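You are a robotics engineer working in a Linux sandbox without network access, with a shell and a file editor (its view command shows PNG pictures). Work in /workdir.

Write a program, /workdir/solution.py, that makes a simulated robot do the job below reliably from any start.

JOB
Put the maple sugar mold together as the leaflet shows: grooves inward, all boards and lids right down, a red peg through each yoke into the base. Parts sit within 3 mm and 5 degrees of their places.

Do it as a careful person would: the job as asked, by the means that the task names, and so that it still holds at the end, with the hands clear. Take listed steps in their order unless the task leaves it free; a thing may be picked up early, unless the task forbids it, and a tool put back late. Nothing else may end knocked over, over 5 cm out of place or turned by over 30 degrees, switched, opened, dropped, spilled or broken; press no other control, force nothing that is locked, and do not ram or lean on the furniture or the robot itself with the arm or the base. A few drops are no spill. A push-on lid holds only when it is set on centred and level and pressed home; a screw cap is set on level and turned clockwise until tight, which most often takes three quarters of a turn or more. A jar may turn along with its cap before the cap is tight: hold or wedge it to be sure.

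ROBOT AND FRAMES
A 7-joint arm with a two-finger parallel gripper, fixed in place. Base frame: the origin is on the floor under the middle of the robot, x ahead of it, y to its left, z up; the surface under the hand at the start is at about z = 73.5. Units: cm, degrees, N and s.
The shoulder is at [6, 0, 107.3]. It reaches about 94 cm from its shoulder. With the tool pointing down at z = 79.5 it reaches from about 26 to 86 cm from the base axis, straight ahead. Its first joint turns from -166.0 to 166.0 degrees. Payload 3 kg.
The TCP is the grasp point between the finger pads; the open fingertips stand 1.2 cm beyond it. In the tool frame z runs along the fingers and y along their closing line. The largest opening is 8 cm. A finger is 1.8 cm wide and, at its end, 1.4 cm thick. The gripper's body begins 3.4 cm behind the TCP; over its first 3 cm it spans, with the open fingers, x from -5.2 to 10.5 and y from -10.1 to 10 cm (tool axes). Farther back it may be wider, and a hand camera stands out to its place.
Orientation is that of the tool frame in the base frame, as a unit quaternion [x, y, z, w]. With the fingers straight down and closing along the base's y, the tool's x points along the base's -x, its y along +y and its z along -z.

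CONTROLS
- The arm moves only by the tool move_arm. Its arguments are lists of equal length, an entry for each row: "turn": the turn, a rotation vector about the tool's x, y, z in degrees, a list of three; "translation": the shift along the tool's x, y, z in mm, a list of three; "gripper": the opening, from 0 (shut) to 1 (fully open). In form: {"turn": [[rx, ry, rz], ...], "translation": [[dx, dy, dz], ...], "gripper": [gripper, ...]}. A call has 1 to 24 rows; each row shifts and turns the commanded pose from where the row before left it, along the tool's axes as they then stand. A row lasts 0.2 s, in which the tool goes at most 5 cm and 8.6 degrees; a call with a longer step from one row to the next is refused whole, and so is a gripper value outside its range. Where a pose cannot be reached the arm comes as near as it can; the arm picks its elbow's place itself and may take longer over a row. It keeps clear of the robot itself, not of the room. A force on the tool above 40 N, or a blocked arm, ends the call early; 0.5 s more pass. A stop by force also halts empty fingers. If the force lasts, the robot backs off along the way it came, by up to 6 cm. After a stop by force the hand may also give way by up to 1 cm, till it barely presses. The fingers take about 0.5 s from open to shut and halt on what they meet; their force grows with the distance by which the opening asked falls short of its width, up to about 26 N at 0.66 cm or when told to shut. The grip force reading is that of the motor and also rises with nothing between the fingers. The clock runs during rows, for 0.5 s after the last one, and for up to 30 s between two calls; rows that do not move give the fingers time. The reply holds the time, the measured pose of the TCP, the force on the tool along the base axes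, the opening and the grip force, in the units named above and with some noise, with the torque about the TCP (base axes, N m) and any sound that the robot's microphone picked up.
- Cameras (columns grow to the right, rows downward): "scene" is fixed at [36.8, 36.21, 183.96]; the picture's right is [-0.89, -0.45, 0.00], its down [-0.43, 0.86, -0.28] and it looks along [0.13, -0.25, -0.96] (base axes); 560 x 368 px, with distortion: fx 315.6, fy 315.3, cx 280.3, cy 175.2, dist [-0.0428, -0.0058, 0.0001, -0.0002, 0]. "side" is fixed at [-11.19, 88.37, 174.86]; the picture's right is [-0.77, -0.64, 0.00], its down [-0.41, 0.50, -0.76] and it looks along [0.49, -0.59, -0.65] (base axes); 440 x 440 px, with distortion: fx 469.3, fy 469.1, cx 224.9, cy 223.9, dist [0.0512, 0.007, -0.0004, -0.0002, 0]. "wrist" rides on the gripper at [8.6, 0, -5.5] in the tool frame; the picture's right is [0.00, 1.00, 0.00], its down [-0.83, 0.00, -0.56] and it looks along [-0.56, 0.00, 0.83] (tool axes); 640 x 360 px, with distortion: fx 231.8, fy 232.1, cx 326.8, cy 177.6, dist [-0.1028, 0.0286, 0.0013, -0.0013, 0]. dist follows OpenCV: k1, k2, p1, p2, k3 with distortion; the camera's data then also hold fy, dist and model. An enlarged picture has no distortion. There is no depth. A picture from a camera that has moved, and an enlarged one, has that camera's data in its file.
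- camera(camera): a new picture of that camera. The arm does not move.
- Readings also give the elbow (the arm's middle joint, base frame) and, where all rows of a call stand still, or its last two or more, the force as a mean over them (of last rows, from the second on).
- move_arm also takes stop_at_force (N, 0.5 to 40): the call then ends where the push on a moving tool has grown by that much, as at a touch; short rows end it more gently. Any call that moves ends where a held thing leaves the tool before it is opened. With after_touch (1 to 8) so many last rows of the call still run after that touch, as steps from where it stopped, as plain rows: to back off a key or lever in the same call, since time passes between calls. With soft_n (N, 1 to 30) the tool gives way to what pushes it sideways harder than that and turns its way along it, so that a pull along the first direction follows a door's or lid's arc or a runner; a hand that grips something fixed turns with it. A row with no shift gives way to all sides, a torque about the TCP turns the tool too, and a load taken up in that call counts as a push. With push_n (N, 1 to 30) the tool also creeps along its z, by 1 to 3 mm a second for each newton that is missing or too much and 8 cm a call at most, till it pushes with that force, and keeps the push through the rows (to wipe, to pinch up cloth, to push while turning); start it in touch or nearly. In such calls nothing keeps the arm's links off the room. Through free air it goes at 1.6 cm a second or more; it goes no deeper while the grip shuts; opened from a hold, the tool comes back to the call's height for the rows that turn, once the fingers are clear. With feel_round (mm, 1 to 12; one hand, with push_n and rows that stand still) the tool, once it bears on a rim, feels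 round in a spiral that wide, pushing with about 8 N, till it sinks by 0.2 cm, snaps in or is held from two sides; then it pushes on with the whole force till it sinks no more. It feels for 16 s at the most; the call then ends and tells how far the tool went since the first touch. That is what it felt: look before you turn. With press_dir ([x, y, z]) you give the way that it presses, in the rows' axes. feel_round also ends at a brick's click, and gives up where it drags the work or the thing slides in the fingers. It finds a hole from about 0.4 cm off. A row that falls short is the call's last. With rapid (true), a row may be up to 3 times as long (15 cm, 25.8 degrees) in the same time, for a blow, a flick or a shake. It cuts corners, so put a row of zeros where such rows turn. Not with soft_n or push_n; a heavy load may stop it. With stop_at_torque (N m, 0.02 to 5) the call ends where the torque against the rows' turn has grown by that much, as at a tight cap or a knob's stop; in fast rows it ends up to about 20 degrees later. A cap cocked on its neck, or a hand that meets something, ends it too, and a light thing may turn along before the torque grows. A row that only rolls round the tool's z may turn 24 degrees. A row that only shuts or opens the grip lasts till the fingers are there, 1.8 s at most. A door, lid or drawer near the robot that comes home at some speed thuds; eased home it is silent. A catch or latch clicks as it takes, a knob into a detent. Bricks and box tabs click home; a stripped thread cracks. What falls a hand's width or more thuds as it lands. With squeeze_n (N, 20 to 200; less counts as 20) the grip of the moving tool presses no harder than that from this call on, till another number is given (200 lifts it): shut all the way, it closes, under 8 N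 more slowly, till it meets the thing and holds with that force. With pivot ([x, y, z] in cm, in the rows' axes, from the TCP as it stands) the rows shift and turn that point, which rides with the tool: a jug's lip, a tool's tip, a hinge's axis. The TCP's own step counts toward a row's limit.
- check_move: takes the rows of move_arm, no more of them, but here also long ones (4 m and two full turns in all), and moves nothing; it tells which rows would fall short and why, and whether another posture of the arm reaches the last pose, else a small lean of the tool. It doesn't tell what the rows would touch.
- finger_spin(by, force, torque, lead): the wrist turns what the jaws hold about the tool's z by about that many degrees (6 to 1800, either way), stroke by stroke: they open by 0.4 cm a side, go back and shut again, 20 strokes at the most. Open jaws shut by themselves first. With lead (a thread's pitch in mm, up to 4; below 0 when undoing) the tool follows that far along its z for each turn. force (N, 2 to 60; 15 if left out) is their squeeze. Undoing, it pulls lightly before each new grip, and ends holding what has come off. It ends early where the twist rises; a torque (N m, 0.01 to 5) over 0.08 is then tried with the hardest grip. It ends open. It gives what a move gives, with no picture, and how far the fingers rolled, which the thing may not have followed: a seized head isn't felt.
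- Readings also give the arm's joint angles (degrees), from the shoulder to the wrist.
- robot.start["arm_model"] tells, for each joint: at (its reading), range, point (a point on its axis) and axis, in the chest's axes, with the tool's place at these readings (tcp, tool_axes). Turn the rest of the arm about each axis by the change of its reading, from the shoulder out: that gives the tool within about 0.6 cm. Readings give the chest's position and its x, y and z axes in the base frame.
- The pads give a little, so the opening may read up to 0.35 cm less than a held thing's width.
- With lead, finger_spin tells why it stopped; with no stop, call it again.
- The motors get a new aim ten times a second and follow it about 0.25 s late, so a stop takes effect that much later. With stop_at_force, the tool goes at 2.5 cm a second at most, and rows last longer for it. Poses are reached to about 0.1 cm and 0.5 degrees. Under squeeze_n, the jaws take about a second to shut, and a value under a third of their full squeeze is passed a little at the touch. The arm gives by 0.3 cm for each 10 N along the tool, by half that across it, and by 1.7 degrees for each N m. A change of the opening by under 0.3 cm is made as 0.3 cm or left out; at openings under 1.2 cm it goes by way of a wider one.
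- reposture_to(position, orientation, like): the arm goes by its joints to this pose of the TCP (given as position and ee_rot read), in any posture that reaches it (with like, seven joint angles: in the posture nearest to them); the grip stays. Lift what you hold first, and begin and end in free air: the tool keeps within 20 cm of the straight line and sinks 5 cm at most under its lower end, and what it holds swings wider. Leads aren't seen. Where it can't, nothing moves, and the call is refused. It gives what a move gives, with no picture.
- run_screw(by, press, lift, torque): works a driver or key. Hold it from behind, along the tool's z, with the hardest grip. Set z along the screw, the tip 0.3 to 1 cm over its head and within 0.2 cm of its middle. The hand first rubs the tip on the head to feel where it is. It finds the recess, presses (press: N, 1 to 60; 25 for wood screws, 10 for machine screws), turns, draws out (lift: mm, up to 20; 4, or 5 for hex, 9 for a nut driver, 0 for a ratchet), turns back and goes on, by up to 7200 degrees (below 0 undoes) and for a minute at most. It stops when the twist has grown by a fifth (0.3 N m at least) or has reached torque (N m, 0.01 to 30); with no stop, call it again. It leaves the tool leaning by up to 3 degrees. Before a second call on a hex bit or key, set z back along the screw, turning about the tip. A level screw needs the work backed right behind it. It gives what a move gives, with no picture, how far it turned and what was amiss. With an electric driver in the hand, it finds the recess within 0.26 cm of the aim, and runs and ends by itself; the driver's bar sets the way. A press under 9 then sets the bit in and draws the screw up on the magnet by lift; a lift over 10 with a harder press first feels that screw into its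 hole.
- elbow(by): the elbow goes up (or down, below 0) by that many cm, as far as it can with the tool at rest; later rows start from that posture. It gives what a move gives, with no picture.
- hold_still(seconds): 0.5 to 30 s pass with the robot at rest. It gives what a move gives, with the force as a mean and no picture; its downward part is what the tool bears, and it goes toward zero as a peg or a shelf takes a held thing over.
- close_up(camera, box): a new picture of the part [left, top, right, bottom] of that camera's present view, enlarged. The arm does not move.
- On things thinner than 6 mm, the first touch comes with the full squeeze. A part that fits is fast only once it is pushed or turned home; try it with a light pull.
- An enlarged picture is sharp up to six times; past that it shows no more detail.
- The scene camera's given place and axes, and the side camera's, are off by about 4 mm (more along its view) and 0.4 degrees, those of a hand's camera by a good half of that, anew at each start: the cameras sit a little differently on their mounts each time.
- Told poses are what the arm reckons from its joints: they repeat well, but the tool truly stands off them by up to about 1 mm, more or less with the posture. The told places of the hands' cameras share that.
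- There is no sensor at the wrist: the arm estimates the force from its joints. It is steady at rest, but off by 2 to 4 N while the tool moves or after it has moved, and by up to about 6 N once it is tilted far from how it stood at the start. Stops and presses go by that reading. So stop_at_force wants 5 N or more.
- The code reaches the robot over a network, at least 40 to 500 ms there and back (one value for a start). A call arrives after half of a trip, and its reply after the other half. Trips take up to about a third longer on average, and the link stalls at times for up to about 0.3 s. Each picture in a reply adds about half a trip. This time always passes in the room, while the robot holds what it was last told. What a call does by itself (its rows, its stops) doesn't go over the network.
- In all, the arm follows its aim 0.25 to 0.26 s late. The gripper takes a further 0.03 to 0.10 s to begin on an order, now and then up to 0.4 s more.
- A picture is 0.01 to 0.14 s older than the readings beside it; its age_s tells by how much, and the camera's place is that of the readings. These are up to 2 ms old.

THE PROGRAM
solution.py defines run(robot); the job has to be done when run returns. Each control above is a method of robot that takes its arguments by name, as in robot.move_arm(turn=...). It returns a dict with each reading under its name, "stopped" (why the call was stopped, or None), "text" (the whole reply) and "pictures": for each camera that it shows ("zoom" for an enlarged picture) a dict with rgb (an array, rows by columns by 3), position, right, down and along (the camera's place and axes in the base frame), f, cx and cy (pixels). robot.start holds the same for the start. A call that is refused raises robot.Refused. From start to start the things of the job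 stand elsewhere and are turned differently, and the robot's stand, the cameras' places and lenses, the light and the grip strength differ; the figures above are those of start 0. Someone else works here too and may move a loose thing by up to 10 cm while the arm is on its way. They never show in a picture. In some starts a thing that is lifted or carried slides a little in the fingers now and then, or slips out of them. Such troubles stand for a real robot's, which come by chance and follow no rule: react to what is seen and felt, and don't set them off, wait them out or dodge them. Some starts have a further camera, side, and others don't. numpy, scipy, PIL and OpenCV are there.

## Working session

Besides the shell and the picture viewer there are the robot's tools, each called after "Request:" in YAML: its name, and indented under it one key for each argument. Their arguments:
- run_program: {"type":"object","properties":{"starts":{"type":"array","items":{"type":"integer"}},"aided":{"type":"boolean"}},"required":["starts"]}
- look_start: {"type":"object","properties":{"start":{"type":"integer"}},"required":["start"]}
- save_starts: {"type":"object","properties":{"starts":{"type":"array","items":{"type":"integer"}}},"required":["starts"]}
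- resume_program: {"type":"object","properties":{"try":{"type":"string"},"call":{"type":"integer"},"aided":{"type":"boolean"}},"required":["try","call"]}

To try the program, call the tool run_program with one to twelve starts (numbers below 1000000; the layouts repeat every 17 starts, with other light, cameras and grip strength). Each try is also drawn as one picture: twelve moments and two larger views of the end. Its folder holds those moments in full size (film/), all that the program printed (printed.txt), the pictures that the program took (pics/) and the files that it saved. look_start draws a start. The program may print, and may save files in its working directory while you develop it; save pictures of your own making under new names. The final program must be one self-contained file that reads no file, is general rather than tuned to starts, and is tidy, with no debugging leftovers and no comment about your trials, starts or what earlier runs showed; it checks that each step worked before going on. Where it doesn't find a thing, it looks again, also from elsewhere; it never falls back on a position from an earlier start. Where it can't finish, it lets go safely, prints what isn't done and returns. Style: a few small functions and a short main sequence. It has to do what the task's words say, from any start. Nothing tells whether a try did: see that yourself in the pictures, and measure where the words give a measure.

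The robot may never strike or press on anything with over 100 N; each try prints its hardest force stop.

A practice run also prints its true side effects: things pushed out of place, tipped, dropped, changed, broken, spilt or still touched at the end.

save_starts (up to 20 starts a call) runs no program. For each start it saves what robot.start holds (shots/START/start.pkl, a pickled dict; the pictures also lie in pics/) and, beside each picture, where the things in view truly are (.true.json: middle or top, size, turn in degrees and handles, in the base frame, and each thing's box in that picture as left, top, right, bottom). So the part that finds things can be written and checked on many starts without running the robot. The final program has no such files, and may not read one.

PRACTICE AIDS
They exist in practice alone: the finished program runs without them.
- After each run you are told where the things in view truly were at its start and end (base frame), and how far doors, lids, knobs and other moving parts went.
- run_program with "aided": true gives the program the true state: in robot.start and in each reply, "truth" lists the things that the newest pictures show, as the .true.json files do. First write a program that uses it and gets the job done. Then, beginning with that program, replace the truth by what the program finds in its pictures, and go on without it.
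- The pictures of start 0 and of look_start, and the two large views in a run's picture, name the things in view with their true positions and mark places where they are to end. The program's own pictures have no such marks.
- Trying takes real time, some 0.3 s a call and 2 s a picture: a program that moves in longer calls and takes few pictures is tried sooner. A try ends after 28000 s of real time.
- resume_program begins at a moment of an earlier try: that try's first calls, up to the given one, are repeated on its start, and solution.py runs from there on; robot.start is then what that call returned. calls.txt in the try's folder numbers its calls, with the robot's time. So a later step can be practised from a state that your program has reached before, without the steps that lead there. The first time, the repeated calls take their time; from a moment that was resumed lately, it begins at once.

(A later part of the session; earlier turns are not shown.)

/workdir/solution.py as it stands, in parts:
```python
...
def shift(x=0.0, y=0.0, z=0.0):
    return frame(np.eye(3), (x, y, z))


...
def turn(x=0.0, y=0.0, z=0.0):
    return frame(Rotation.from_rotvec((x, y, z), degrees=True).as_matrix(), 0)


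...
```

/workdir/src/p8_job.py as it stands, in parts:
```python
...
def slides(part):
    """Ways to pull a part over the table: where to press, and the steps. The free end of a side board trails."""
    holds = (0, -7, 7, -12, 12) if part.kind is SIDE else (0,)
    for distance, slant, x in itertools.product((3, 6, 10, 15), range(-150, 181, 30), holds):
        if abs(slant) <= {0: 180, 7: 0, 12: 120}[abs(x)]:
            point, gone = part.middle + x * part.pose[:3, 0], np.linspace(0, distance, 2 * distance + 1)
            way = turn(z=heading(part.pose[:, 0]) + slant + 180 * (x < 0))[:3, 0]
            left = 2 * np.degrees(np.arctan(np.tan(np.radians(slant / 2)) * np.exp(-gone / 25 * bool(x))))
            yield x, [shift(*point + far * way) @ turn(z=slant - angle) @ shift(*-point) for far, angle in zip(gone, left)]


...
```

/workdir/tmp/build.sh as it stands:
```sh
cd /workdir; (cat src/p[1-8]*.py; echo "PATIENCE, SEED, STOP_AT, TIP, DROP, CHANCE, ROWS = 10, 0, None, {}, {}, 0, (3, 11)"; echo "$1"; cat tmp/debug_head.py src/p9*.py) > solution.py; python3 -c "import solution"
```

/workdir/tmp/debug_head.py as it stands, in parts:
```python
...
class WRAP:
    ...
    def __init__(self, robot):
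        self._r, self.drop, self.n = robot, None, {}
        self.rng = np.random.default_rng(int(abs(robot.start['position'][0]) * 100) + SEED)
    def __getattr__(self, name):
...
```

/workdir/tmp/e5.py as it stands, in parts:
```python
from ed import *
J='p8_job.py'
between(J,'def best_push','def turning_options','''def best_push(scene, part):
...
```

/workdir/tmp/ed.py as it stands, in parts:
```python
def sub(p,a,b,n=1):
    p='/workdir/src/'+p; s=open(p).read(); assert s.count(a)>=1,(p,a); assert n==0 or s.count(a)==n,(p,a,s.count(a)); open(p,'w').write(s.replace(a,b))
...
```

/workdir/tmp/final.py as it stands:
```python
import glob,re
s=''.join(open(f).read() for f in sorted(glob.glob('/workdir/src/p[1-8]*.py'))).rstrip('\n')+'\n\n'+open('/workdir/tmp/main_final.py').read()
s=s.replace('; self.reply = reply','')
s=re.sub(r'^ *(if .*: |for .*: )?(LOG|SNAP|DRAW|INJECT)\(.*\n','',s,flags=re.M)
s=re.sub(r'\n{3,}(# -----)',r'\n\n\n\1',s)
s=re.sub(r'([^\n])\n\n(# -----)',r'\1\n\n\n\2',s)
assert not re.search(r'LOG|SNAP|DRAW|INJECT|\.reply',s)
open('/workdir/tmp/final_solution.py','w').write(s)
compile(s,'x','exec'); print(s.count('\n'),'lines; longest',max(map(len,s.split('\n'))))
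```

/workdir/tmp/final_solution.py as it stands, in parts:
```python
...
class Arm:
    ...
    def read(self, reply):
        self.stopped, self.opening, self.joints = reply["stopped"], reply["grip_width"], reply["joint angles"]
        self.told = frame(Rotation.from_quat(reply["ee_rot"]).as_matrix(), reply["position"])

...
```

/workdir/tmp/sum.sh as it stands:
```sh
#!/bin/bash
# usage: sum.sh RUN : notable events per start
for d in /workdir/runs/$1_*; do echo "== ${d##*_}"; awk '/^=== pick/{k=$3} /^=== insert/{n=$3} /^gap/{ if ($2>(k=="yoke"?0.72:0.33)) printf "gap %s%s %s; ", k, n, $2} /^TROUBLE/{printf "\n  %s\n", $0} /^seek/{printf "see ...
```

```bash
cd /workdir; cat src/p6_arm.py src/p7_scene.py
```

```text
# ---------------------------------------------------------------- the arm

SHOULDER = np.array([6.0, 0.0, 107.3])
TRAVEL_LEVEL = TABLE + 11.5


class Trouble(Exception):
    """A step did not work; what follows has to look afresh."""


def azimuth(place):
    return heading(place[:3] - SHOULDER)


def posture(tool):
    """The hand's spin, sideways lean and inward lean, counted from the arm's direction."""
    tool = turn(z=-azimuth(tool[:, 3])) @ tool
    axis = np.cross(tool[:3, 2], UP)
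    lean = unit(axis) * np.degrees(np.arctan2(norm(axis), -tool[2, 2]))
    return wrap(heading(-(turn(*-lean) @ tool)[:, 0]) - 45) + 45, lean[0], lean[1]


def posed(place, spin, sideways, inward):
    return shift(*place) @ turn(z=azimuth(place)) @ turn(sideways, inward) @ turn(z=spin) @ DOWN


def stretch_and_fold(tool):
    """How far the arm has to reach from the shoulder to its wrist, and how far the wrist is then bent."""
    hand = apply(tool, (0, 0, -20.7)) - SHOULDER
    along, aside = hand @ tool[:3, 2], norm(np.cross(hand, tool[:3, 2])) - 8.8
    stretch = np.hypot(along, aside)
    forearm = np.arccos(min(1, (stretch ** 2 + 39.3 ** 2 - 32.7 ** 2) / (2 * 39.3 * stretch)))
    return stretch, np.degrees(np.arctan2(aside, along) - forearm) - 12


def reachable(tool):
    (spin, sideways, inward), (stretch, fold) = posture(tool), stretch_and_fold(tool)
    return 30 < stretch < 71.3 and fold < 115 and abs(spin - 45) + 0.8 * abs(sideways) < 147 \
        and inward > -48 and tool[2, 2] < 0.05 and backed(tool, 22)[2, 3] > TABLE + 11


def strain(tool):
    """How awkward a pose is for the arm."""
    (spin, sideways, inward), (stretch, fold) = posture(tool), stretch_and_fold(tool)
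    return ((spin - 45) / 240) ** 2 + (sideways ** 2 + inward ** 2) / 28 ** 2 \
        + max(0, 40 - stretch) ** 2 / 40 + max(0, fold - 95) ** 2 / 200 + min(0, fold) ** 2 / 300


def backed(tool, distance):
    return tool @ shift(z=-distance)


def route(start, goal, level, berth):
    """Five lists of poses: back by berth, up to level, across, down, and ahead by berth to goal.

    The wrist is not wound past its stop; the wider the berth, the more the hand straightens up at the top.
    """
    ends = [np.r_[pose[:3, 3], posture(pose)] for pose in (start, backed(start, berth), backed(goal, berth), goal)]
    tops = [np.r_[end[:2], max(end[2], level), end[3], end[4:] * (1 - berth / 20)] for end in ends[1:3]]
    corners = ends[:2] + tops + ends[2:]
    for a, b in zip(corners, corners[1:]):
        swing = abs(b[3] - a[3]) + abs(azimuth(b) - azimuth(a)) + norm(b[4:] - a[4:])
        shares = np.linspace(0, 1, int(np.ceil(max(norm(b[:3] - a[:3]) / 3, swing / 7) * 1.2 - 1e-6)) + 1)[1:]
        yield [posed(at[:3], *at[3:]) for at in a + np.outer(shares + np.sin(np.pi * shares / 2) ** 2, b - a) / 2]


class Arm:
    """The robot's arm; load is the part in its fingers, with a pose in the tool frame."""

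    def __init__(self, robot):
        self.robot, self.mount, self.skew, self.gripper, self.load = robot, MOUNT, STILL, 1.0, None
        self.read(robot.start)

    def read(self, reply):
        self.stopped, self.opening, self.joints = reply["stopped"], reply["grip_width"], reply["joint angles"]
        self.told = frame(Rotation.from_quat(reply["ee_rot"]).as_matrix(), reply["position"]); self.reply = reply

    @property
    def pose(self):
        return self.told @ self.skew

    @property
    def pressing(self):
        """The options for a move that presses lightly downward."""
        return dict(push_n=8, press_dir=(-self.pose[2, :3]).tolist())

    def solids(self, tool):
        return hand_at(tool, self.opening) + ([(self.load.kind.shape, tool @ self.load.pose)] if self.load else [])

    def follow(self, poses, rest=0, **options):
        """Go through these poses, a row each. True if nothing stopped the arm."""
        rows = [six_of(inv(a) @ b) for a, b in zip([self.pose, *poses], poses)] + [np.zeros(6)] * rest
        for first in range(0, len(rows), 24):
            part = np.array(rows[first:first + 24])
            self.read(self.robot.move_arm(turn=part[:, 3:].tolist(), translation=(10 * part[:, :3]).tolist(),
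                                          gripper=[self.gripper] * len(part), **options))
            if self.stopped: LOG('STOP', self.stopped[:46], self.reply["wrist_force"], self.reply['position'], self.reply['clock'])
            if self.load and self.opening < 0.3:
                name, self.load = self.load.kind.name, None
                raise Trouble(f"the {name} fell out of the fingers")
            if self.stopped:
                return False
        return True

    def move(self, goal, stride=2.0, **options):
        """A straight move with rows of at most stride."""
        way = six_of(inv(self.pose) @ goal)
        count = int(max(norm(way[:3]) / stride, norm(way[3:]) / min(7, 4 * stride))) + 1
        return self.follow([self.pose @ step(way * (i + 1) / count) for i in range(count)], **options)

    def snags(self, legs, obstacles):
        """How bad a route is: it should cross over high, touch nothing and stay within reach."""
        back, up, across, down, ahead = legs
        high = [solid for tool in (back + up)[-1:] + across for solid in self.solids(tool)]
        if high and (lowest(high) < TRAVEL_LEVEL or collides(high, obstacles, 1.4)):
            return np.inf
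        return sum(5 * collides(self.solids(tool), obstacles, 0.1) for tool in (back + up)[1:] + down + ahead) \
            + sum(stretch > 71.6 or fold > 120 for stretch, fold in map(stretch_and_fold, sum(legs, [])))

    def plan(self, goal, obstacles):
        """The poses of the lowest route to goal that is clear, else of the least bad one."""
        berths = (0, 6, 12) if max(self.pose[2, 2], goal[2, 2]) < -0.75 else (6, 12)
        least, best = np.inf, None
        for rise, berth in sorted(itertools.product(np.arange(0, 40, 1.5), berths), key=lambda w: w[0] + 2 * w[1]):
            legs = list(route(self.pose, goal, TRAVEL_LEVEL + rise, berth))
            snags = self.snags(legs, obstacles)
            if snags < least or least == np.inf:
                least, best = snags, legs
            if least == 0:
                break
        if least >= 1 or berth: LOG('route', least, rise, berth, [len(l) for l in best])
        return sum(best, [])

    def travel(self, goal, obstacles):
        """Go to goal, round the obstacles."""
        if abs(self.joints[2]) > 75 and not self.load:
            LOG('untangle', self.joints)
            self.untangle()
        if not self.follow(self.plan(goal, obstacles), rest=1):
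            raise Trouble("the arm was stopped on its way")
        miss = six_of(inv(self.pose) @ goal)
        if norm(miss[:3]) > 1.5 or norm(miss[3:]) > 6:
            LOG('miss', miss, posture(goal), self.reply['joint angles'])
            self.untangle()
            raise Trouble("the arm fell short")

    def untangle(self):
        """Rise and take up the arm's usual posture."""
        self.move(raised(self.pose, max(0, SHOULDER[2] - self.pose[2, 3])), 4)
        angle = azimuth(self.pose[:, 3])
        home = posed(SHOULDER + 48 * turn(z=angle)[:3, 0], 0, 0, 0)
        self.read(self.robot.reposture_to(position=home[:3, 3].tolist(), like=[angle, 0, 0, 115, 0, 65, 0],
                                          orientation=Rotation.from_matrix(home[:3, :3]).as_quat().tolist()))

    def settle(self, goal, marks, tolerance):
        """Nudge the sticking joints until the marks (points in the tool frame) lie under or over their goals."""
        for _ in range(9):
            errors = apply(goal, marks) - apply(self.pose, marks)
            if norm(errors[:, :2], axis=1).max() < tolerance and abs(errors[:, 2].mean()) < 0.1:
                break
            twist = six_of(goal @ inv(self.pose))[3:]
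            twist = np.where(abs(twist) > 0.17, twist, 0)
            middle = apply(self.pose, marks.mean(0))
            gain = 1.0 if norm(errors.mean(0)) > 0.15 else 0.6
            self.move(shift(*middle + gain * errors.mean(0)) @ turn(*gain * twist) @ shift(*-middle) @ self.pose)
        LOG('settle', _, (errors[:, :2] * 10).round(1).tolist())

    def set_opening(self, opening):
        self.gripper = float(np.clip(opening / 8, 0, 1))
        self.follow([], rest=3)

    def look(self, points=None):
        """A picture from the wrist, enlarged around these points."""
        self.read(self.robot.hold_still(seconds=0.5))
        low, high = np.array([0, 0]), np.array([640, 360])
        if points is not None:
            seen = apply(inv(self.pose @ self.mount), points)
            pixels = np.clip((327, 178) + 232 * seen[:, :2] / np.maximum(seen[:, 2:], 0.1), low, high)
            half = np.array([16, 9]) * np.clip(max((np.ptp(pixels, axis=0) / 2 + 10) / (16, 9)), 5, 20)
            middle = np.clip((pixels.min(0) + pixels.max(0)) / 2, low + half, high - half)
            low, high = middle - half, middle + half
        reply = self.robot.close_up(camera="wrist", box=[int(v) for v in (*low, *high)])
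        view = View(reply["pictures"]["zoom"], self.mount)
        view.hand, self.skew = self.solids(view.tool), frame((inv(self.told) @ view.tool)[:3, :3], 0)
        return view


# ---------------------------------------------------------------- what stands where

LOOSE = np.array([0.35, 0.35, 0.05, 0.1, 0.1, 2.0])
NUDGED = np.array([0.25, 0.25, 0.06, 0.15, 0.15, 0.8])
SEATED = np.array([0.2, 0.2, 0.2, 1.2, 1.2, 1.2])
PLAIN, SEEN, HALF_HIDDEN = 0.7, 0.5, 0.22
FACES_UP = (STILL, turn(x=180), turn(y=90), turn(y=-90), turn(x=90), turn(x=-90))


def resting(shape, rotation):
    """The shape's pose with this rotation, its middle over the origin and its lowest corner at zero."""
    pose = rotation @ shift(*-shape.middle)
    return raised(pose, -lowest([(shape, pose)]))


@functools.cache
def tumbles(shape):
    """Stances of a fallen part: resting on the table, or tilted any way and perhaps on top of something."""
    hull = ConvexHull(shape.points)
    a, b, c = shape.points[hull.simplices].transpose(1, 0, 2)
    areas = norm(np.cross(b - a, c - a), axis=1)
    faces = RANDOM.choice(hull.equations[:, :3], 500, p=areas / areas.sum())
    normals = np.r_[faces, unit(RANDOM.normal(size=(500, 3)))]
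    tilts = np.degrees(np.arccos(-normals[:, 2:].clip(-1, 1)))
    rotations = turns(unit(np.cross(UP, normals) + 1e-6 * (1 - UP)) * tilts)
    return [raised(resting(shape, rotation), max(0, RANDOM.uniform(-9, 7))) for rotation in rotations]


def flipped(shape, pose):
    """The pose and its half turns about each of the shape's axes."""
    return [pose @ shift(*shape.middle) @ turn(*axis) @ shift(*-shape.middle) for axis in 180 * np.eye(4, 3)]


def righted(kind, pose):
    """Of the poses that are all the same to a part, the one that is best to grip."""
    if kind is CROSS and pose[2, 2] < 0:
        return flipped(kind.shape, pose)[0]
    return pose @ turn(z=heading(pose[2])) if kind is PEG and pose[2, 2] < 0.99 else pose


def toppled(shape, pose):
    """The pose turned onto the nearest face, about its lowest edge."""
    face = max(FACES_UP, key=lambda f: f[2, :3] @ pose[2, :3])
    level = frame(Rotation.align_vectors([UP], [pose[:3, :3] @ face[2, :3]])[0].as_matrix(), 0) @ pose
    heights = apply(pose, shape.corners)[:, 2]
    edge = shape.corners[heights < heights.min() + 0.5].mean(0)
    return shift(*apply(pose, edge) - apply(level, edge)) @ level


def levelled(kind, pose, slack=0.25):
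    """A measured pose, made level and set on the table where it nearly is so."""
    level = toppled(kind.shape, pose)
    level = shift(*apply(pose, kind.shape.middle) - apply(level, kind.shape.middle)) @ level
    if apart(kind.shape, level, pose) > 0.25:
        return pose
    gap = lowest([(kind.shape, level)]) - TABLE
    return raised(level, -gap) if gap < slack else level


class Scene:
    """The things that are known to be on the table, and those that have yet to be found."""

    def __init__(self):
        self.base = Thing(BASE, STILL)
        self.things, self.absent = [], [self.base, *[Thing(k, STILL, range(len(k.seats))) for k in FIXTURES]]
        self.views, self.failed, self.missed = [], [], []
        self.tint = self.room = self.beyond = None

    def members(self):
        return [member for thing in self.things for member in thing.members()]

    def solids(self, *but):
        return [(member.kind.shape, member.pose) for member in self.members() if member not in but]

    def spare(self, kind):
        return [m for m in self.members() if m.kind is kind and m not in self.base.members()]

    def lacks(self, kind, load):
        return sum(thing.kind is kind for thing in self.members() + [load] * bool(load)) < kind.count

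    def doubt(self, tool):
        """A cost for trying again with the tool where a try has failed."""
        return 3 * sum(apart(BODY, tool, failed) < 4 for failed in self.failed)

    def open_seats(self):
        """The empty seats of the leaflet's first step that is not complete."""
        empty = [seat for seat in range(len(BASE.seats)) if seat not in self.base.parts]
        return [seat for seat in empty if BASE.seats[seat][0] is BASE.seats[empty[0]][0]]

    def remove(self, part):
        self.things = [thing for thing in self.things if thing is not part]
        for thing in self.things:
            thing.parts = {seat: other for seat, other in thing.parts.items() if other is not part}

    def confirm(self, thing, views, sigma, doubtful=()):
        """Fit a thing near where it was, with its parts, if possible without doubtful ones. Gives the support."""
        seats = tuple(sorted({*thing.parts} - {*doubtful}))
        others = self.solids(thing, *map(thing.parts.get, seats))
        offsets = (0, -GROOVE_WIDTH, GROOVE_WIDTH) if thing.kind is SIDE else (0,)
        fit = max((Fit(views, thing.kind.filled(seats), thing.pose @ shift(x), sigma, others, shift(*thing.middle))
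                   for x in offsets), key=lambda f: f.support)
        LOG('confirm', thing.kind.name, fit.support, fit.count, fit.moved); len(views) == 1 and DRAW(views[0], thing.whole, fit.pose, self.solids(*thing.members()))
        if fit.support > SEEN:
            thing.move_to(fit.pose)
        elif doubtful:
            return self.confirm(thing, views, sigma)
        return fit.support

    def find(self, thing):
        """Search for a thing that stands on the table. True if it is found."""
        search = Search(self.views, self.tint, thing.whole, self.solids())
        merit, pose = search.ranked(search.candidates([thing.kind.stance], search.places(), ON_TABLE), ON_TABLE)[0]
        LOG('find', thing.kind.name, list(thing.parts), merit, six_of(pose))
        if merit > 0.4:
            thing.move_to(pose)
            self.things.append(thing)
        return merit > 0.4

    def check_rack(self, rack, load):
        """Which of the rack's seats hold a part."""
        for seat, (kind, nominal) in enumerate(rack.kind.seats):
            if seat in rack.parts or self.lacks(kind, load):
                enough = HALF_HIDDEN if rack.parts.pop(seat, None) else PLAIN
                if self.confirm(Thing(kind, rack.pose @ nominal), self.views, SEATED * (1, 1, 0.3, 1, 1, 1)) > enough:
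                    rack.parts[seat] = Thing(kind, rack.pose @ nominal)

    def refit(self):
        """Fit the known things to the views; forget loose parts that have gone, and search for anything else."""
        unsure, self.absent = [(0, thing) for thing in self.absent], []
        for thing in list(self.things):
            support = self.confirm(thing, self.views, LOOSE)
            if support <= (PLAIN if thing.kind in PARTS and not thing.upright else SEEN):
                self.remove(thing)
                unsure += [(support, thing)] * (thing.kind not in PARTS)
        for support, thing in unsure:
            emptied = [Thing(thing.kind, STILL)] if thing.parts and thing is not self.base else []
            if not any(map(self.find, [thing, *emptied])):
                (self.things if support > HALF_HIDDEN else self.absent).append(thing)

    def update(self, views, load):
        """Bring everything up to date with new views of the whole table."""
        self.views, self.tint = views, table_tint(views)
        self.refit()
        for rack in self.things:
            if rack is not self.base:
                self.check_rack(rack, load)
        for part, place in itertools.product(self.members(), self.missed):
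            if part.kind in PARTS and norm(part.middle - place) < 1:
                self.remove(part)
        self.missed = []
        for kind in (YOKE, LID):
            while self.lacks(kind, load) and self.find(Thing(kind, STILL)):
                pass
        for thing in self.things:
            thing.move_to(levelled(thing.kind, thing.pose, 0.5))
        if self.things:
            self.chart()
        SNAP('survey', self, views)

    def sits_right(self, seat, views):
        """Whether the part in this seat of the base is right down, as far as the views show it."""
        part, nominal = self.base.parts[seat], self.base.pose @ BASE.seats[seat][1]
        fit = Fit(views, part.kind.shape, nominal, SEATED, self.solids(part), nominal @ shift(*part.kind.shape.middle))
        LOG('sits', seat, fit.support, fit.count, fit.moved, apart(part.kind.shape, fit.pose, nominal)); DRAW(views[0], part.kind.shape, fit.pose, self.solids(part))
        return fit.count < 25 * len(views) or fit.support > 0.45 and apart(part.kind.shape, fit.pose, nominal) < 0.62

    def fallen(self, kind, views, hints):
        """The likeliest poses of a part that may lie any way, each with its merit, the best first."""
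        search = Search(views, self.tint, kind.shape, self.solids())
        poses = search.candidates(tumbles(kind.shape), search.places(), TUMBLED)
        for rough in poses[:2]:
            nearby = apply(rough, kind.shape.middle) + 0.7 * RANDOM.normal(size=(500, 3))
            poses += search.candidates(tumbles(kind.shape), nearby, TUMBLED * 0.7)[:3]
        ranked = search.ranked(poses + hints, TUMBLED)
        flips = [flip for _, pose in ranked[:3] for flip in flipped(kind.shape, pose)]
        return sorted(search.ranked(flips, TUMBLED / 2) + ranked[3:], key=lambda verdict: -verdict[0])

    def vacancies(self, kind):
        """The empty seats for this kind, in the base and in racks: the holder, the seat and its pose."""
        return [(thing, seat, thing.pose @ nominal)
                for thing in self.things for seat, (wanted, nominal) in enumerate(thing.kind.seats)
                if wanted is kind and seat not in thing.parts]

    def adopt(self, kind, pose):
        """Add a part that was found again: to the seat that it sits in, else as a loose one."""
        pose = levelled(kind, righted(kind, pose))
        for holder, seat, nominal in self.vacancies(kind):
            if any(apart(kind.shape, pose @ same, nominal) < 0.5 for same in kind.same):
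                holder.parts[seat] = Thing(kind, nominal)
                return
        self.things.append(Thing(kind, pose))

    def chart(self):
        """For each square cm: how far around it the table is bare, and how far it lies beyond all the things."""
        grid = table_grid(1)
        bare = np.any([view.covers(view.pixels(grid))
                       & (abs(lookup(light_and_tint(view)[1], view.pixels(grid)) - self.tint) < 0.07)
                       for view in self.views], 0)
        cells = np.concatenate([(thing.corners - grid[0, 0])[:, 1::-1] for thing in self.things]).astype(np.int32)
        amid = cv2.fillConvexPoly(np.zeros(bare.shape, np.uint8), cv2.convexHull(cells), 1)
        beyond = ndimage.distance_transform_edt(amid == 0)
        self.room, self.beyond = ndimage.distance_transform_edt(bare & (beyond < 3)), beyond
```

```bash
cd /workdir/tmp; python3 - <<'E'
from ed import *
sub('p8_job.py','''            yield x, [shift(*point + far * way) @ turn(z=slant - angle) @ shift(*-point) for far, angle in zip(gone, left)]
''','''            yield x, [shift(*point + d * way) @ turn(z=slant - angle) @ shift(*-point) for d, angle in zip(gone, left)]
''')
E
python3 final.py && python3 lint.py; bash build.sh 'PATIENCE=24; DROP={"side board":(2,)}; SEED=3'; grep -n "^PATIENCE" ../solution.py
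```

```text
1696 lines; longest 119
unused def run
over120 0
1283:PATIENCE = 30
1713:PATIENCE, SEED, STOP_AT, TIP, DROP, CHANCE, ROWS = 10, 0, None, {}, {}, 0, (3, 11)
1714:PATIENCE=24; DROP={"side board":(2,)}; SEED=3
```

Request:
run_program:
  starts: [216,218,219,220]

```text
start 216: the program ran to its end; ended at 935 s after 559 calls; force stops 0; side effects: none; picture: runs/035_start216/film.png
truly, at the start (base frame, cm): sugar mold base middle [57.4, 7.6, 74.7], turned -94.0 degrees; grooved side board middle [70.4, 42.3, 76.9], turned -96.0 degrees; grooved side board middle [65.0, 42.9, 76.9], turned 84.0 degrees; cross board middle [49.4, 48.8, 76.5], turned -66.0 degrees; cross board middle [51.1, 45.0, 76.5], turned -66.0 degrees; cross board middle [52.8, 41.2, 76.5], turned -66.0 degrees; cross board middle [54.5, 37.3, 76.5], turned -66.0 degrees; cross board middle [56.2, 33.5, 76.5], turned -66.0 degrees; dark yoke middle [44.8, -2.1, 75.1], turned -146.0 degrees; red peg middle [47.1, -33.4, 78.4], turned -123.0 degrees; dark yoke middle [48.1, -25.5, 75.1], turned -59.0 degrees; red peg middle [51.3, -36.1, 78.4], turned -123.0 degrees; press lid middle [53.2, -14.4, 75.3], turned -67.0 degrees; press lid middle [60.1, -23.6, 75.3], turned 173.0 degrees; press lid middle [70.4, -9.3, 75.3], turned -91.0 degrees; press lid middle [71.1, -20.4, 75.3], turned -113.0 degrees
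truly, at the end (base frame, cm): sugar mold base middle [57.3, 7.7, 74.7], turned -94.0 degrees; grooved side board middle [60.5, 7.5, 77.9], turned -94.0 degrees; grooved side board middle [54.1, 7.9, 77.9], turned 86.0 degrees; cross board middle [58.1, 18.1, 78.3], turned -94.0 degrees; cross board middle [57.8, 12.9, 78.3], turned -94.0 degrees; cross board middle [57.4, 7.7, 78.3], turned -94.0 degrees; cross board middle [57.0, 2.6, 78.3], turned -94.0 degrees; cross board middle [56.5, -2.6, 78.3], turned -94.0 degrees; dark yoke middle [58.2, 20.0, 79.7], turned 86.0 degrees; red peg middle [58.2, 20.0, 79.1], turned -35.0 degrees; dark yoke middle [56.3, -4.7, 79.7], turned -94.0 degrees; red peg middle [56.3, -4.7, 79.1], turned -65.0 degrees; press lid middle [57.1, 5.2, 81.7], turned -94.0 degrees; press lid middle [57.9, 15.5, 81.7], turned -94.0 degrees; press lid middle [56.7, -0.1, 81.7], turned -94.0 degrees; press lid middle [57.6, 10.2, 81.7], turned -94.0 degrees
119 1 the side board fell out of the fingers
done 15 [] 935.4

start 218: the program ran to its end; ended at 954 s after 544 calls; force stops 0; side effects: none; picture: runs/035_start218/film.png
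truly, at the start (base frame, cm): sugar mold base middle [66.0, 12.5, 74.7], turned -84.0 degrees; grooved side board middle [71.1, 48.7, 76.9], turned -98.0 degrees; grooved side board middle [65.7, 49.4, 76.9], turned 82.0 degrees; cross board middle [54.1, 52.7, 76.5], turned -100.0 degrees; cross board middle [53.3, 48.5, 76.5], turned -100.0 degrees; cross board middle [52.6, 44.4, 76.5], turned -100.0 degrees; cross board middle [51.8, 40.3, 76.5], turned -100.0 degrees; cross board middle [51.1, 36.1, 76.5], turned -100.0 degrees; dark yoke middle [49.5, -0.2, 75.1], turned 0.0 degrees; red peg middle [54.3, -30.5, 78.4], turned -118.0 degrees; dark yoke middle [51.7, -13.3, 75.1], turned -71.0 degrees; red peg middle [58.7, -32.9, 78.4], turned -118.0 degrees; press lid middle [61.9, -9.8, 75.3], turned -75.0 degrees; press lid middle [67.9, -25.2, 75.3], turned -92.0 degrees; press lid middle [72.4, -10.0, 75.3], turned 104.0 degrees; press lid middle [77.1, -20.8, 75.3], turned -80.0 degrees
truly, at the end (base frame, cm): sugar mold base middle [66.0, 12.6, 74.7], turned -84.0 degrees; grooved side board middle [69.2, 12.8, 77.9], turned -84.0 degrees; grooved side board middle [62.9, 12.1, 77.9], turned 96.0 degrees; cross board middle [67.1, 2.1, 78.3], turned 96.0 degrees; cross board middle [66.6, 7.3, 78.3], turned 96.0 degrees; cross board middle [66.1, 12.5, 78.3], turned 95.0 degrees; cross board middle [65.6, 17.7, 78.3], turned 95.0 degrees; cross board middle [65.0, 22.9, 78.3], turned 96.0 degrees; dark yoke middle [64.8, 24.7, 79.7], turned -84.0 degrees; red peg middle [64.8, 24.8, 79.1], turned -24.0 degrees; dark yoke middle [67.3, 0.1, 79.7], turned -84.0 degrees; red peg middle [67.3, 0.1, 79.1], turned -75.0 degrees; press lid middle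 [65.8, 15.0, 81.7], turned -84.0 degrees; press lid middle [66.4, 9.9, 81.7], turned -84.0 degrees; press lid middle [65.3, 20.2, 81.7], turned 96.0 degrees; press lid middle [66.9, 4.8, 81.7], turned -84.0 degrees
120 1 the side board fell out of the fingers
done 15 [] 953.9

start 219: the program ran to its end; ended at 903 s after 546 calls; force stops 0; side effects: none; picture: runs/035_start219/film.png
truly, at the start (base frame, cm): sugar mold base middle [56.9, 15.7, 74.7], turned 8.0 degrees; grooved side board middle [72.5, 45.9, 76.9], turned -91.0 degrees; grooved side board middle [67.1, 45.9, 76.9], turned 89.0 degrees; cross board middle [54.3, 47.0, 76.5], turned -125.0 degrees; cross board middle [51.9, 43.6, 76.5], turned -125.0 degrees; cross board middle [49.4, 40.1, 76.5], turned -125.0 degrees; cross board middle [47.0, 36.7, 76.5], turned -125.0 degrees; cross board middle [44.6, 33.3, 76.5], turned -125.0 degrees; dark yoke middle [45.2, -6.2, 75.1], turned 169.0 degrees; red peg middle [60.5, -30.1, 78.4], turned -103.0 degrees; dark yoke middle [43.5, -18.6, 75.1], turned -103.0 degrees; red peg middle [65.3, -31.3, 78.4], turned -103.0 degrees; press lid middle [57.2, -9.7, 75.3], turned -120.0 degrees; press lid middle [61.2, -21.9, 75.3], turned -78.0 degrees; press lid middle [70.6, 0.5, 75.3], turned -74.0 degrees; press lid middle [71.3, -17.2, 75.3], turned -110.0 degrees
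truly, at the end (base frame, cm): sugar mold base middle [56.6, 15.6, 74.7], turned 8.0 degrees; grooved side board middle [57.0, 12.4, 77.9], turned -172.0 degrees; grooved side board middle [56.1, 18.7, 77.9], turned 8.0 degrees; cross board middle [56.6, 15.7, 78.3], turned -172.0 degrees; cross board middle [61.8, 16.3, 78.3], turned -172.0 degrees; cross board middle [66.9, 17.1, 78.3], turned -172.0 degrees; cross board middle [51.5, 14.9, 78.3], turned -172.0 degrees; cross board middle [46.3, 14.2, 78.3], turned -172.0 degrees; dark yoke middle [44.2, 13.8, 79.7], turned -172.0 degrees; red peg middle [68.8, 17.3, 79.1], turned -23.0 degrees; dark yoke middle [68.8, 17.3, 79.7], turned 8.0 degrees; red peg middle [44.3, 13.8, 79.1], turned -53.0 degrees; press lid middle [64.4, 16.6, 81.7], turned -172.0 degrees; press lid middle [54.1, 15.2, 81.7], turned 8.0 degrees; press lid middle [59.3, 15.8, 81.7], turned 8.0 degrees; press lid middle [49.0, 14.5, 81.7], turned 8.0 degrees
118 1 the side board fell out of the fingers
done 15 [] 903.2

start 220: the program ran to its end; ended at 1135 s after 638 calls; force stops 0; side effects: none; picture: runs/035_start220/film.png
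truly, at the start (base frame, cm): sugar mold base middle [52.3, 22.1, 74.7], turned 25.0 degrees; grooved side board middle [65.2, 50.1, 76.9], turned -94.0 degrees; grooved side board middle [59.8, 50.5, 76.9], turned 86.0 degrees; cross board middle [46.2, 59.0, 76.5], turned -87.0 degrees; cross board middle [46.5, 54.8, 76.5], turned -87.0 degrees; cross board middle [46.7, 50.7, 76.5], turned -87.0 degrees; cross board middle [47.0, 46.5, 76.5], turned -87.0 degrees; cross board middle [47.2, 42.3, 76.5], turned -87.0 degrees; dark yoke middle [44.9, 0.9, 75.1], turned -32.0 degrees; red peg middle [42.1, -20.9, 78.4], turned -122.0 degrees; dark yoke middle [42.4, -9.9, 75.1], turned 101.0 degrees; red peg middle [46.3, -23.5, 78.4], turned -122.0 degrees; press lid middle [55.3, 1.5, 75.3], turned -79.0 degrees; press lid middle [54.2, -12.2, 75.3], turned -122.0 degrees; press lid middle [65.2, -5.1, 75.3], turned -127.0 degrees; press lid middle [76.3, -16.3, 75.3], turned -81.0 degrees
truly, at the end (base frame, cm): sugar mold base middle [52.3, 21.8, 74.7], turned 25.0 degrees; grooved side board middle [53.6, 18.9, 77.9], turned -155.0 degrees; grooved side board middle [51.1, 24.7, 77.9], turned 25.0 degrees; cross board middle [57.1, 24.0, 78.3], turned -155.0 degrees; cross board middle [61.8, 26.2, 78.3], turned -156.0 degrees; cross board middle [52.4, 21.8, 78.3], turned -156.0 degrees; cross board middle [42.9, 17.4, 78.3], turned -155.0 degrees; cross board middle [47.6, 19.6, 78.3], turned 25.0 degrees; dark yoke middle [41.1, 16.7, 79.7], turned 24.0 degrees; red peg middle [41.1, 16.6, 79.1], turned -64.0 degrees; dark yoke middle [63.5, 27.1, 79.7], turned -155.0 degrees; red peg middle [63.5, 27.1, 79.1], turned -4.0 degrees; press lid middle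 [45.2, 18.4, 81.7], turned -156.0 degrees; press lid middle [50.0, 20.7, 81.7], turned -155.0 degrees; press lid middle [59.5, 25.2, 81.7], turned -155.0 degrees; press lid middle [54.8, 22.9, 81.7], turned 25.0 degrees
119 1 the side board fell out of the fingers
646 8 the yoke fell out of the fingers
932 12 the lid is not where it was
done 15 [] 1135.4
```

```bash
cd /workdir/tmp; bash sum.sh 035; grep -h "=== drag\|dragged" ../runs/035_*/log.txt | head; grep -h "=== drag\|^dragged" ../runs/034_start216/log.txt | head -8; cat t51.py
```

```text
== start216

  TROUBLE the side board fell out of the fingers 119.60
seek side 0.57; 
== start218

  TROUBLE the side board fell out of the fingers 120.90

== start219

  TROUBLE the side board fell out of the fingers 118.10

== start220

  TROUBLE the side board fell out of the fingers 119.70
seek side 0.80; set; push; 
  TROUBLE the yoke fell out of the fingers 646.40

  TROUBLE the lid is not where it was 932.90

=== drag side board [70.47 32.12 76.45 93.8 76.52 48.72] [-2.03 -9.79 0. ] [ 0. -0. -15.]
dragged [-2.07 -9.8 -1.23] [-0.8, 0.5, 8.7]
=== drag side board [68.82 27.48 74.15 78.09 53.3 53.3 ] [1.09 2.79 0. ] [ 0. -0. -15.]
dragged [1.13 2.86 0. ] [-1.5, -1.7, 9.4]
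=== drag side board [69.83 30.21 74.15 78.02 53.45 53.45] [-1.08 -2.8 0. ] [ 0. -0. -15.]
dragged [-1.09 -2.64 0.04] [-0.4, 1.5, 7.4]
=== drag side board [69.48 29.02 74.15 78. 53.49 53.49] [1.08 2.8 0. ] [ 0. -0. -15.]
dragged [-0.01 0. 0.06] [-2.0, 0.2, 1.0]
from snap import *
S=snaps('034_start216')
sc,V=unpack(S[8]); sc.chart()
for k in (10,16,22,28):
    sc2,_=unpack(S[k]); sc.things=sc2.things; sc.base=sc2.base
    part=sc.spare(SIDE)[0]; seats=sc.open_seats(); out=[]; sc.failed=[]; t=time.time()
    for i in range(10):
        tool,steps=best_drag(sc,part,seats); part.pose=steps[-1]@part.pose; sc.failed.append(tool)
        e=effort(sc,part,part.pose,seats); out.append((part.middle[:2].round(0).tolist(),round(heading(part.pose[:,0])),round(e)))
        if e<60: out.append(bool(best_turn(sc,[part],seats,2))); break
    print(k,out,round(time.time()-t))
```

```bash
cd /workdir/runs/034_start216; grep -n "INJECTED\|TROUBLE\|=== " log.txt | head -20; sed -n 55,100p calls.txt | cut -c1-150
```

```text
50:=== pick side board [ 64.93 42.68 74.1 0. 0. -96.46] grip [ 0. 0. 4.7 0. -0. 180. ] 0.00 1.30 3.70 [47.63 0. -0. ] 61.10
54:=== insert 0 82.50
67:=== pick side board [70.3 42.07 74.1 0. -0. 83.54] grip [ 0. 0. 4.7 0. -0. 0. ] 0.00 1.30 3.70 [50.34 0. -0. ] 105.60
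71:=== insert 1 121.80
72:INJECTED 9 [67.09, 29.64, 91.19]
73:TROUBLE the side board fell out of the fingers 126.70
100:TROUBLE no side board can be got at 200.00
128:=== drag side board [70.47 32.12 76.45 93.8 76.52 48.72] [-2.03 -9.79 0. ] [ 0. -0. -15.]
133:TROUBLE the side board had to be pulled clear 305.00
160:=== drag side board [68.82 27.48 74.15 78.09 53.3 53.3 ] [1.09 2.79 0. ] [ 0. -0. -15.]
165:TROUBLE the side board had to be pulled clear 401.70
192:=== drag side board [69.83 30.21 74.15 78.02 53.45 53.45] [-1.08 -2.8 0. ] [ 0. -0. -15.]
197:TROUBLE the side board had to be pulled clear 496.80
224:=== drag side board [69.48 29.02 74.15 78. 53.49 53.49] [1.08 2.8 0. ] [ 0. -0. -15.]
230:TROUBLE the side board had to be pulled clear 593.20
257:=== drag side board [69.54 29.08 74.15 77.98 53.53 53.53] [-1.08 -2.8 0. ] [ 0. -0. -15.]
262:TROUBLE the side board had to be pulled clear 689.90
290:=== drag side board [69.11 27.76 74.15 77.58 54.38 54.38] [-1.02 -2.82 0. ] [ 0. -0. -0.]
295:TROUBLE the side board had to be pulled clear 789.70
322:=== drag side board [68.62 26.1 74.15 77.21 55.15 55.15] [1.95 5.68 0. ] [ 0. -0. -15.]
55 111.4 s hold_still
56 111.5 s close_up
57 112.9 s move_arm
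58 114.9 s move_arm
59 115.7 s move_arm
60 116.5 s move_arm
61 117.2 s move_arm
62 118.0 s move_arm
63 118.8 s move_arm
64 120.2 s move_arm
65 121.8 s move_arm
66 124.9 s move_arm
67 126.7 s move_arm
68 130.9 s move_arm
69 132.0 s hold_still
70 132.1 s close_up
71 135.1 s move_arm
72 136.2 s hold_still
73 136.3 s close_up
74 139.4 s move_arm
75 140.5 s hold_still
76 140.6 s close_up
77 143.6 s move_arm
78 144.7 s hold_still
79 144.8 s close_up
80 160.0 s move_arm
81 162.4 s move_arm
82 163.5 s hold_still
83 163.6 s close_up
84 167.6 s move_arm
85 168.7 s hold_still
86 168.8 s close_up
87 172.9 s move_arm
88 174.0 s hold_still
89 174.1 s close_up
90 186.0 s move_arm
91 189.6 s move_arm
92 190.7 s hold_still
93 190.8 s close_up
94 196.3 s move_arm
95 198.9 s move_arm
96 200.0 s hold_still
97 200.1 s close_up
98 208.5 s move_arm
99 211.9 s move_arm
100 212.9 s hold_still
```

```bash
cd /workdir/tmp; python3 - <<'E'
s=open('debug_head.py').read()
s=s.replace("""        self.rng = np.random""","""        if 'scene' not in robot.start.get('pictures', {}): self.start = dict(robot.start, pictures=robot.camera(camera='scene')['pictures'])
        self.rng = np.random""")
open('debug_head.py','w').write(s)
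E
bash build.sh 'PATIENCE=14'
```

```text
(no output)
```

Request:
resume_program:
  try: "034_start216"
  call: 67

```text
start 216: the program ran to its end; ended at 1538 s after 725 calls; force stops 1, the hardest at 40 N; side effects: none; picture: runs/036_start216/film.png
truly, at the start (base frame, cm): sugar mold base middle [57.4, 7.6, 74.7], turned -94.0 degrees; grooved side board middle [70.4, 42.3, 76.9], turned -96.0 degrees; grooved side board middle [65.0, 42.9, 76.9], turned 84.0 degrees; cross board middle [49.4, 48.8, 76.5], turned -66.0 degrees; cross board middle [51.1, 45.0, 76.5], turned -66.0 degrees; cross board middle [52.8, 41.2, 76.5], turned -66.0 degrees; cross board middle [54.5, 37.3, 76.5], turned -66.0 degrees; cross board middle [56.2, 33.5, 76.5], turned -66.0 degrees; dark yoke middle [44.8, -2.1, 75.1], turned -146.0 degrees; red peg middle [47.1, -33.4, 78.4], turned -123.0 degrees; dark yoke middle [48.1, -25.5, 75.1], turned -59.0 degrees; red peg middle [51.3, -36.1, 78.4], turned -123.0 degrees; press lid middle [53.2, -14.4, 75.3], turned -67.0 degrees; press lid middle [60.1, -23.6, 75.3], turned 173.0 degrees; press lid middle [70.4, -9.3, 75.3], turned -91.0 degrees; press lid middle [71.1, -20.4, 75.3], turned -113.0 degrees
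truly, at the end (base frame, cm): sugar mold base middle [57.2, 7.7, 74.7], turned -94.0 degrees; grooved side board middle [60.4, 7.6, 77.9], turned -94.0 degrees; grooved side board middle [54.0, 8.0, 77.9], turned 86.0 degrees; cross board middle [58.0, 18.2, 78.3], turned -94.0 degrees; cross board middle [57.6, 13.0, 78.3], turned -94.0 degrees; cross board middle [57.3, 7.8, 78.3], turned -94.0 degrees; cross board middle [56.9, 2.6, 78.3], turned -94.0 degrees; cross board middle [56.5, -2.6, 78.3], turned -94.0 degrees; dark yoke middle [58.0, 20.1, 79.7], turned 86.0 degrees; red peg middle [58.0, 20.0, 79.1], turned -35.0 degrees; dark yoke middle [56.3, -4.6, 79.7], turned -94.0 degrees; red peg middle [56.3, -4.6, 79.1], turned -65.0 degrees; press lid middle [57.0, 5.2, 81.7], turned -94.0 degrees; press lid middle [57.6, 15.6, 81.7], turned -94.0 degrees; press lid middle [56.7, -0.1, 81.7], turned -94.0 degrees; press lid middle [57.4, 10.3, 81.7], turned -94.0 degrees
274 0 the side board had to be pulled clear
400 1 the side board had to be pulled clear
506 1 the side board had to be pulled clear
612 1 the side board had to be pulled clear
1111 8 the yoke had to be pulled clear
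done 15 [] 1538.0
```

```bash
cd /workdir/runs/036_start216; bash ../../tmp/sum.sh 036; grep -n "STOP\|=== drag\|^dragged\|TROUBLE\|=== set\|=== push\|=== pick yoke\|=== pick side" log.txt | cut -c1-190 | grep -v "by the\b" | head -70
```

```text
== start216
seek side 0.60; seek side 0.66; drag; 
  TROUBLE the side board had to be pulled clear 274.70
seek side 0.74; seek side 0.54; drag; 
  TROUBLE the side board had to be pulled clear 400.40
seek side 0.75; drag; 
  TROUBLE the side board had to be pulled clear 506.40
seek side 0.77; drag; 
  TROUBLE the side board had to be pulled clear 612.20
seek side 0.73; set; push; drag; 
  TROUBLE the yoke had to be pulled clear 1111.20

55:=== drag side board [70.48 32.09 76.45 93.84 76.45 48.77] [-1.22 -5.87 0. ] 0.00 [ 0. 0. -0.]
56:STOP stopped in row 18: the force on the tool chang [-0.9, 0.0, 1.2] [71.56, 24.65, 76.92] 269.10
59:dragged [-1.21 -5.78 -0.69] [-0.7, 0.5, 7.2]
60:TROUBLE the side board had to be pulled clear 274.70
90:=== drag side board [69.33 26.38 75.68 82.1 63.78 60.25] [-1.99 -9.8 0. ] 0.00 [ 0. -0. -0.]
91:STOP stopped in row 17: the force on the tool chang [-1.3, -0.5, 1.4] [72.11, 25.77, 77.27] 393.40
94:dragged [-1.76 -9.68 -1.34] [0.1, 0.6, 6.1]
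95:TROUBLE the side board had to be pulled clear 400.40
122:=== drag side board [67.62 18.82 74.15 73.37 62.49 62.49] [-0.48 -2.96 0. ] 0.00 [ 0. -0. -0.]
123:STOP stopped in row 17: the force on the tool passe [-1.2, -0.8, 1.1] [69.25, 11.49, 75.96] 502.20
126:dragged [-0.38 -2.9 -0.15] [0.0, 0.6, 7.3]
127:TROUBLE the side board had to be pulled clear 506.40
154:=== drag side board [67.33 16.26 74.15 73.46 62.34 62.34] [-2.31 3.65 0. ] 11.15 [ 0. 0. -15.]
155:STOP stopped in row 13: the force on the tool chang [-0.2, -2.1, 0.7] [72.14, 27.7, 76.12] 606.60
158:dragged [-4.48 3.79 0.4 ] [-1.2, -1.9, 8.2]
159:TROUBLE the side board had to be pulled clear 612.20
186:=== pick side board [64.71 19.39 74.15 69.3 69.26 69.26] grip [ 5.2 -0.1 2.8 -95. 0. 0. ] 0.00 5.60 8.00 [68.18 -1.86 -4.64] 683.30
190:=== set down [ 67.7 8.86 74.8 51.21 -55.18 -81.97] [-97.92 3.59 26.87]
193:STOP stopped in row 10: the force on the tool chang [-0.2, 0.1, -1.2] [65.27, 3.85, 76.75] 716.80
195:=== push [ 68.2 8.82 74.09 47.52 -51.21 -83.73] [-11.94 0.02 0.1 ] [-12.87 5.36 23.5 ]
198:=== pick side board [ 63.86 9.15 73.52 -0.08 0.08 -94.27] grip [ -2.6 0. 4.7 0. -0. 180. ] 0.00 1.30 3.70 [74.3 0.02 0.1 ] 739.40
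211:STOP stopped in row 4: the force on the tool change [-2.1, -1.0, 0.2] [60.18, 4.63, 79.8] 777.40
251:STOP stopped in row 24: the force on the tool chang [-0.1, 0.6, 1.6] [55.84, -2.63, 80.44] 860.90
266:STOP stopped in row 23: the force on the tool chang [-1.6, 0.1, -1.0] [56.79, 2.5, 79.77] 901.20
282:STOP stopped in row 24: the force on the tool chang [0.5, -0.1, 1.4] [56.96, 7.73, 80.07] 938.10
298:STOP stopped in row 24: the force on the tool chang [-1.4, -0.9, 0.9] [57.33, 12.94, 80.05] 977.00
314:STOP stopped in row 24: the force on the tool chang [-1.2, -0.4, 1.0] [57.71, 18.12, 80.0] 1010.80
341:=== pick yoke [ 47.84 -25.67 73.5 -0. 0. 31.64] grip [ 2. 0. 3.4 0. -0. 0. ] 0.00 1.60 4.00 [61.13 0. -0. ] 1053.20
355:=== drag yoke [ 44.71 -2.1 73.5 0. -0. 124.1 ] [ 0.72 -9.97 0. ] 0.00 [ 0. 0. -0.]
356:STOP stopped in row 16: the force on the tool chang [-1.0, -0.5, 1.8] [44.78, -2.01, 77.91] 1107.40
359:STOP stopped in row 5: the force on the tool change [-1.1, -1.6, 1.0] [44.85, -3.43, 77.9] 1110.20
360:dragged [ 0.14 -1.33 -0.1 ] [-1.1, -1.6, 1.0]
361:TROUBLE the yoke had to be pulled clear 1111.20
384:=== pick yoke [ 44.92 -2.67 73.5 -0. 0. -56.62] grip [ -2. 0. 3.55 23.49 -0. 178.46] 10.00 1.60 4.00 [126.75 17.95 0.78] 1154.70
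430:STOP stopped in row 9: the force on the tool change [-0.6, -0.7, 0.7] [58.05, 19.98, 82.6] 1272.20
478:STOP stopped in row 5: the force on the tool change [-1.8, -1.0, 3.4] [57.72, 15.51, 82.91] 1389.10
497:STOP stopped in row 5: the force on the tool change [-2.8, 0.3, 0.7] [57.42, 10.29, 82.98] 1419.10
514:STOP stopped in row 5: the force on the tool change [0.1, -0.7, -0.6] [56.96, 5.07, 82.84] 1454.20
531:STOP stopped in row 5: the force on the tool change [-0.8, -1.0, -1.5] [56.66, -0.18, 82.91] 1486.80
```

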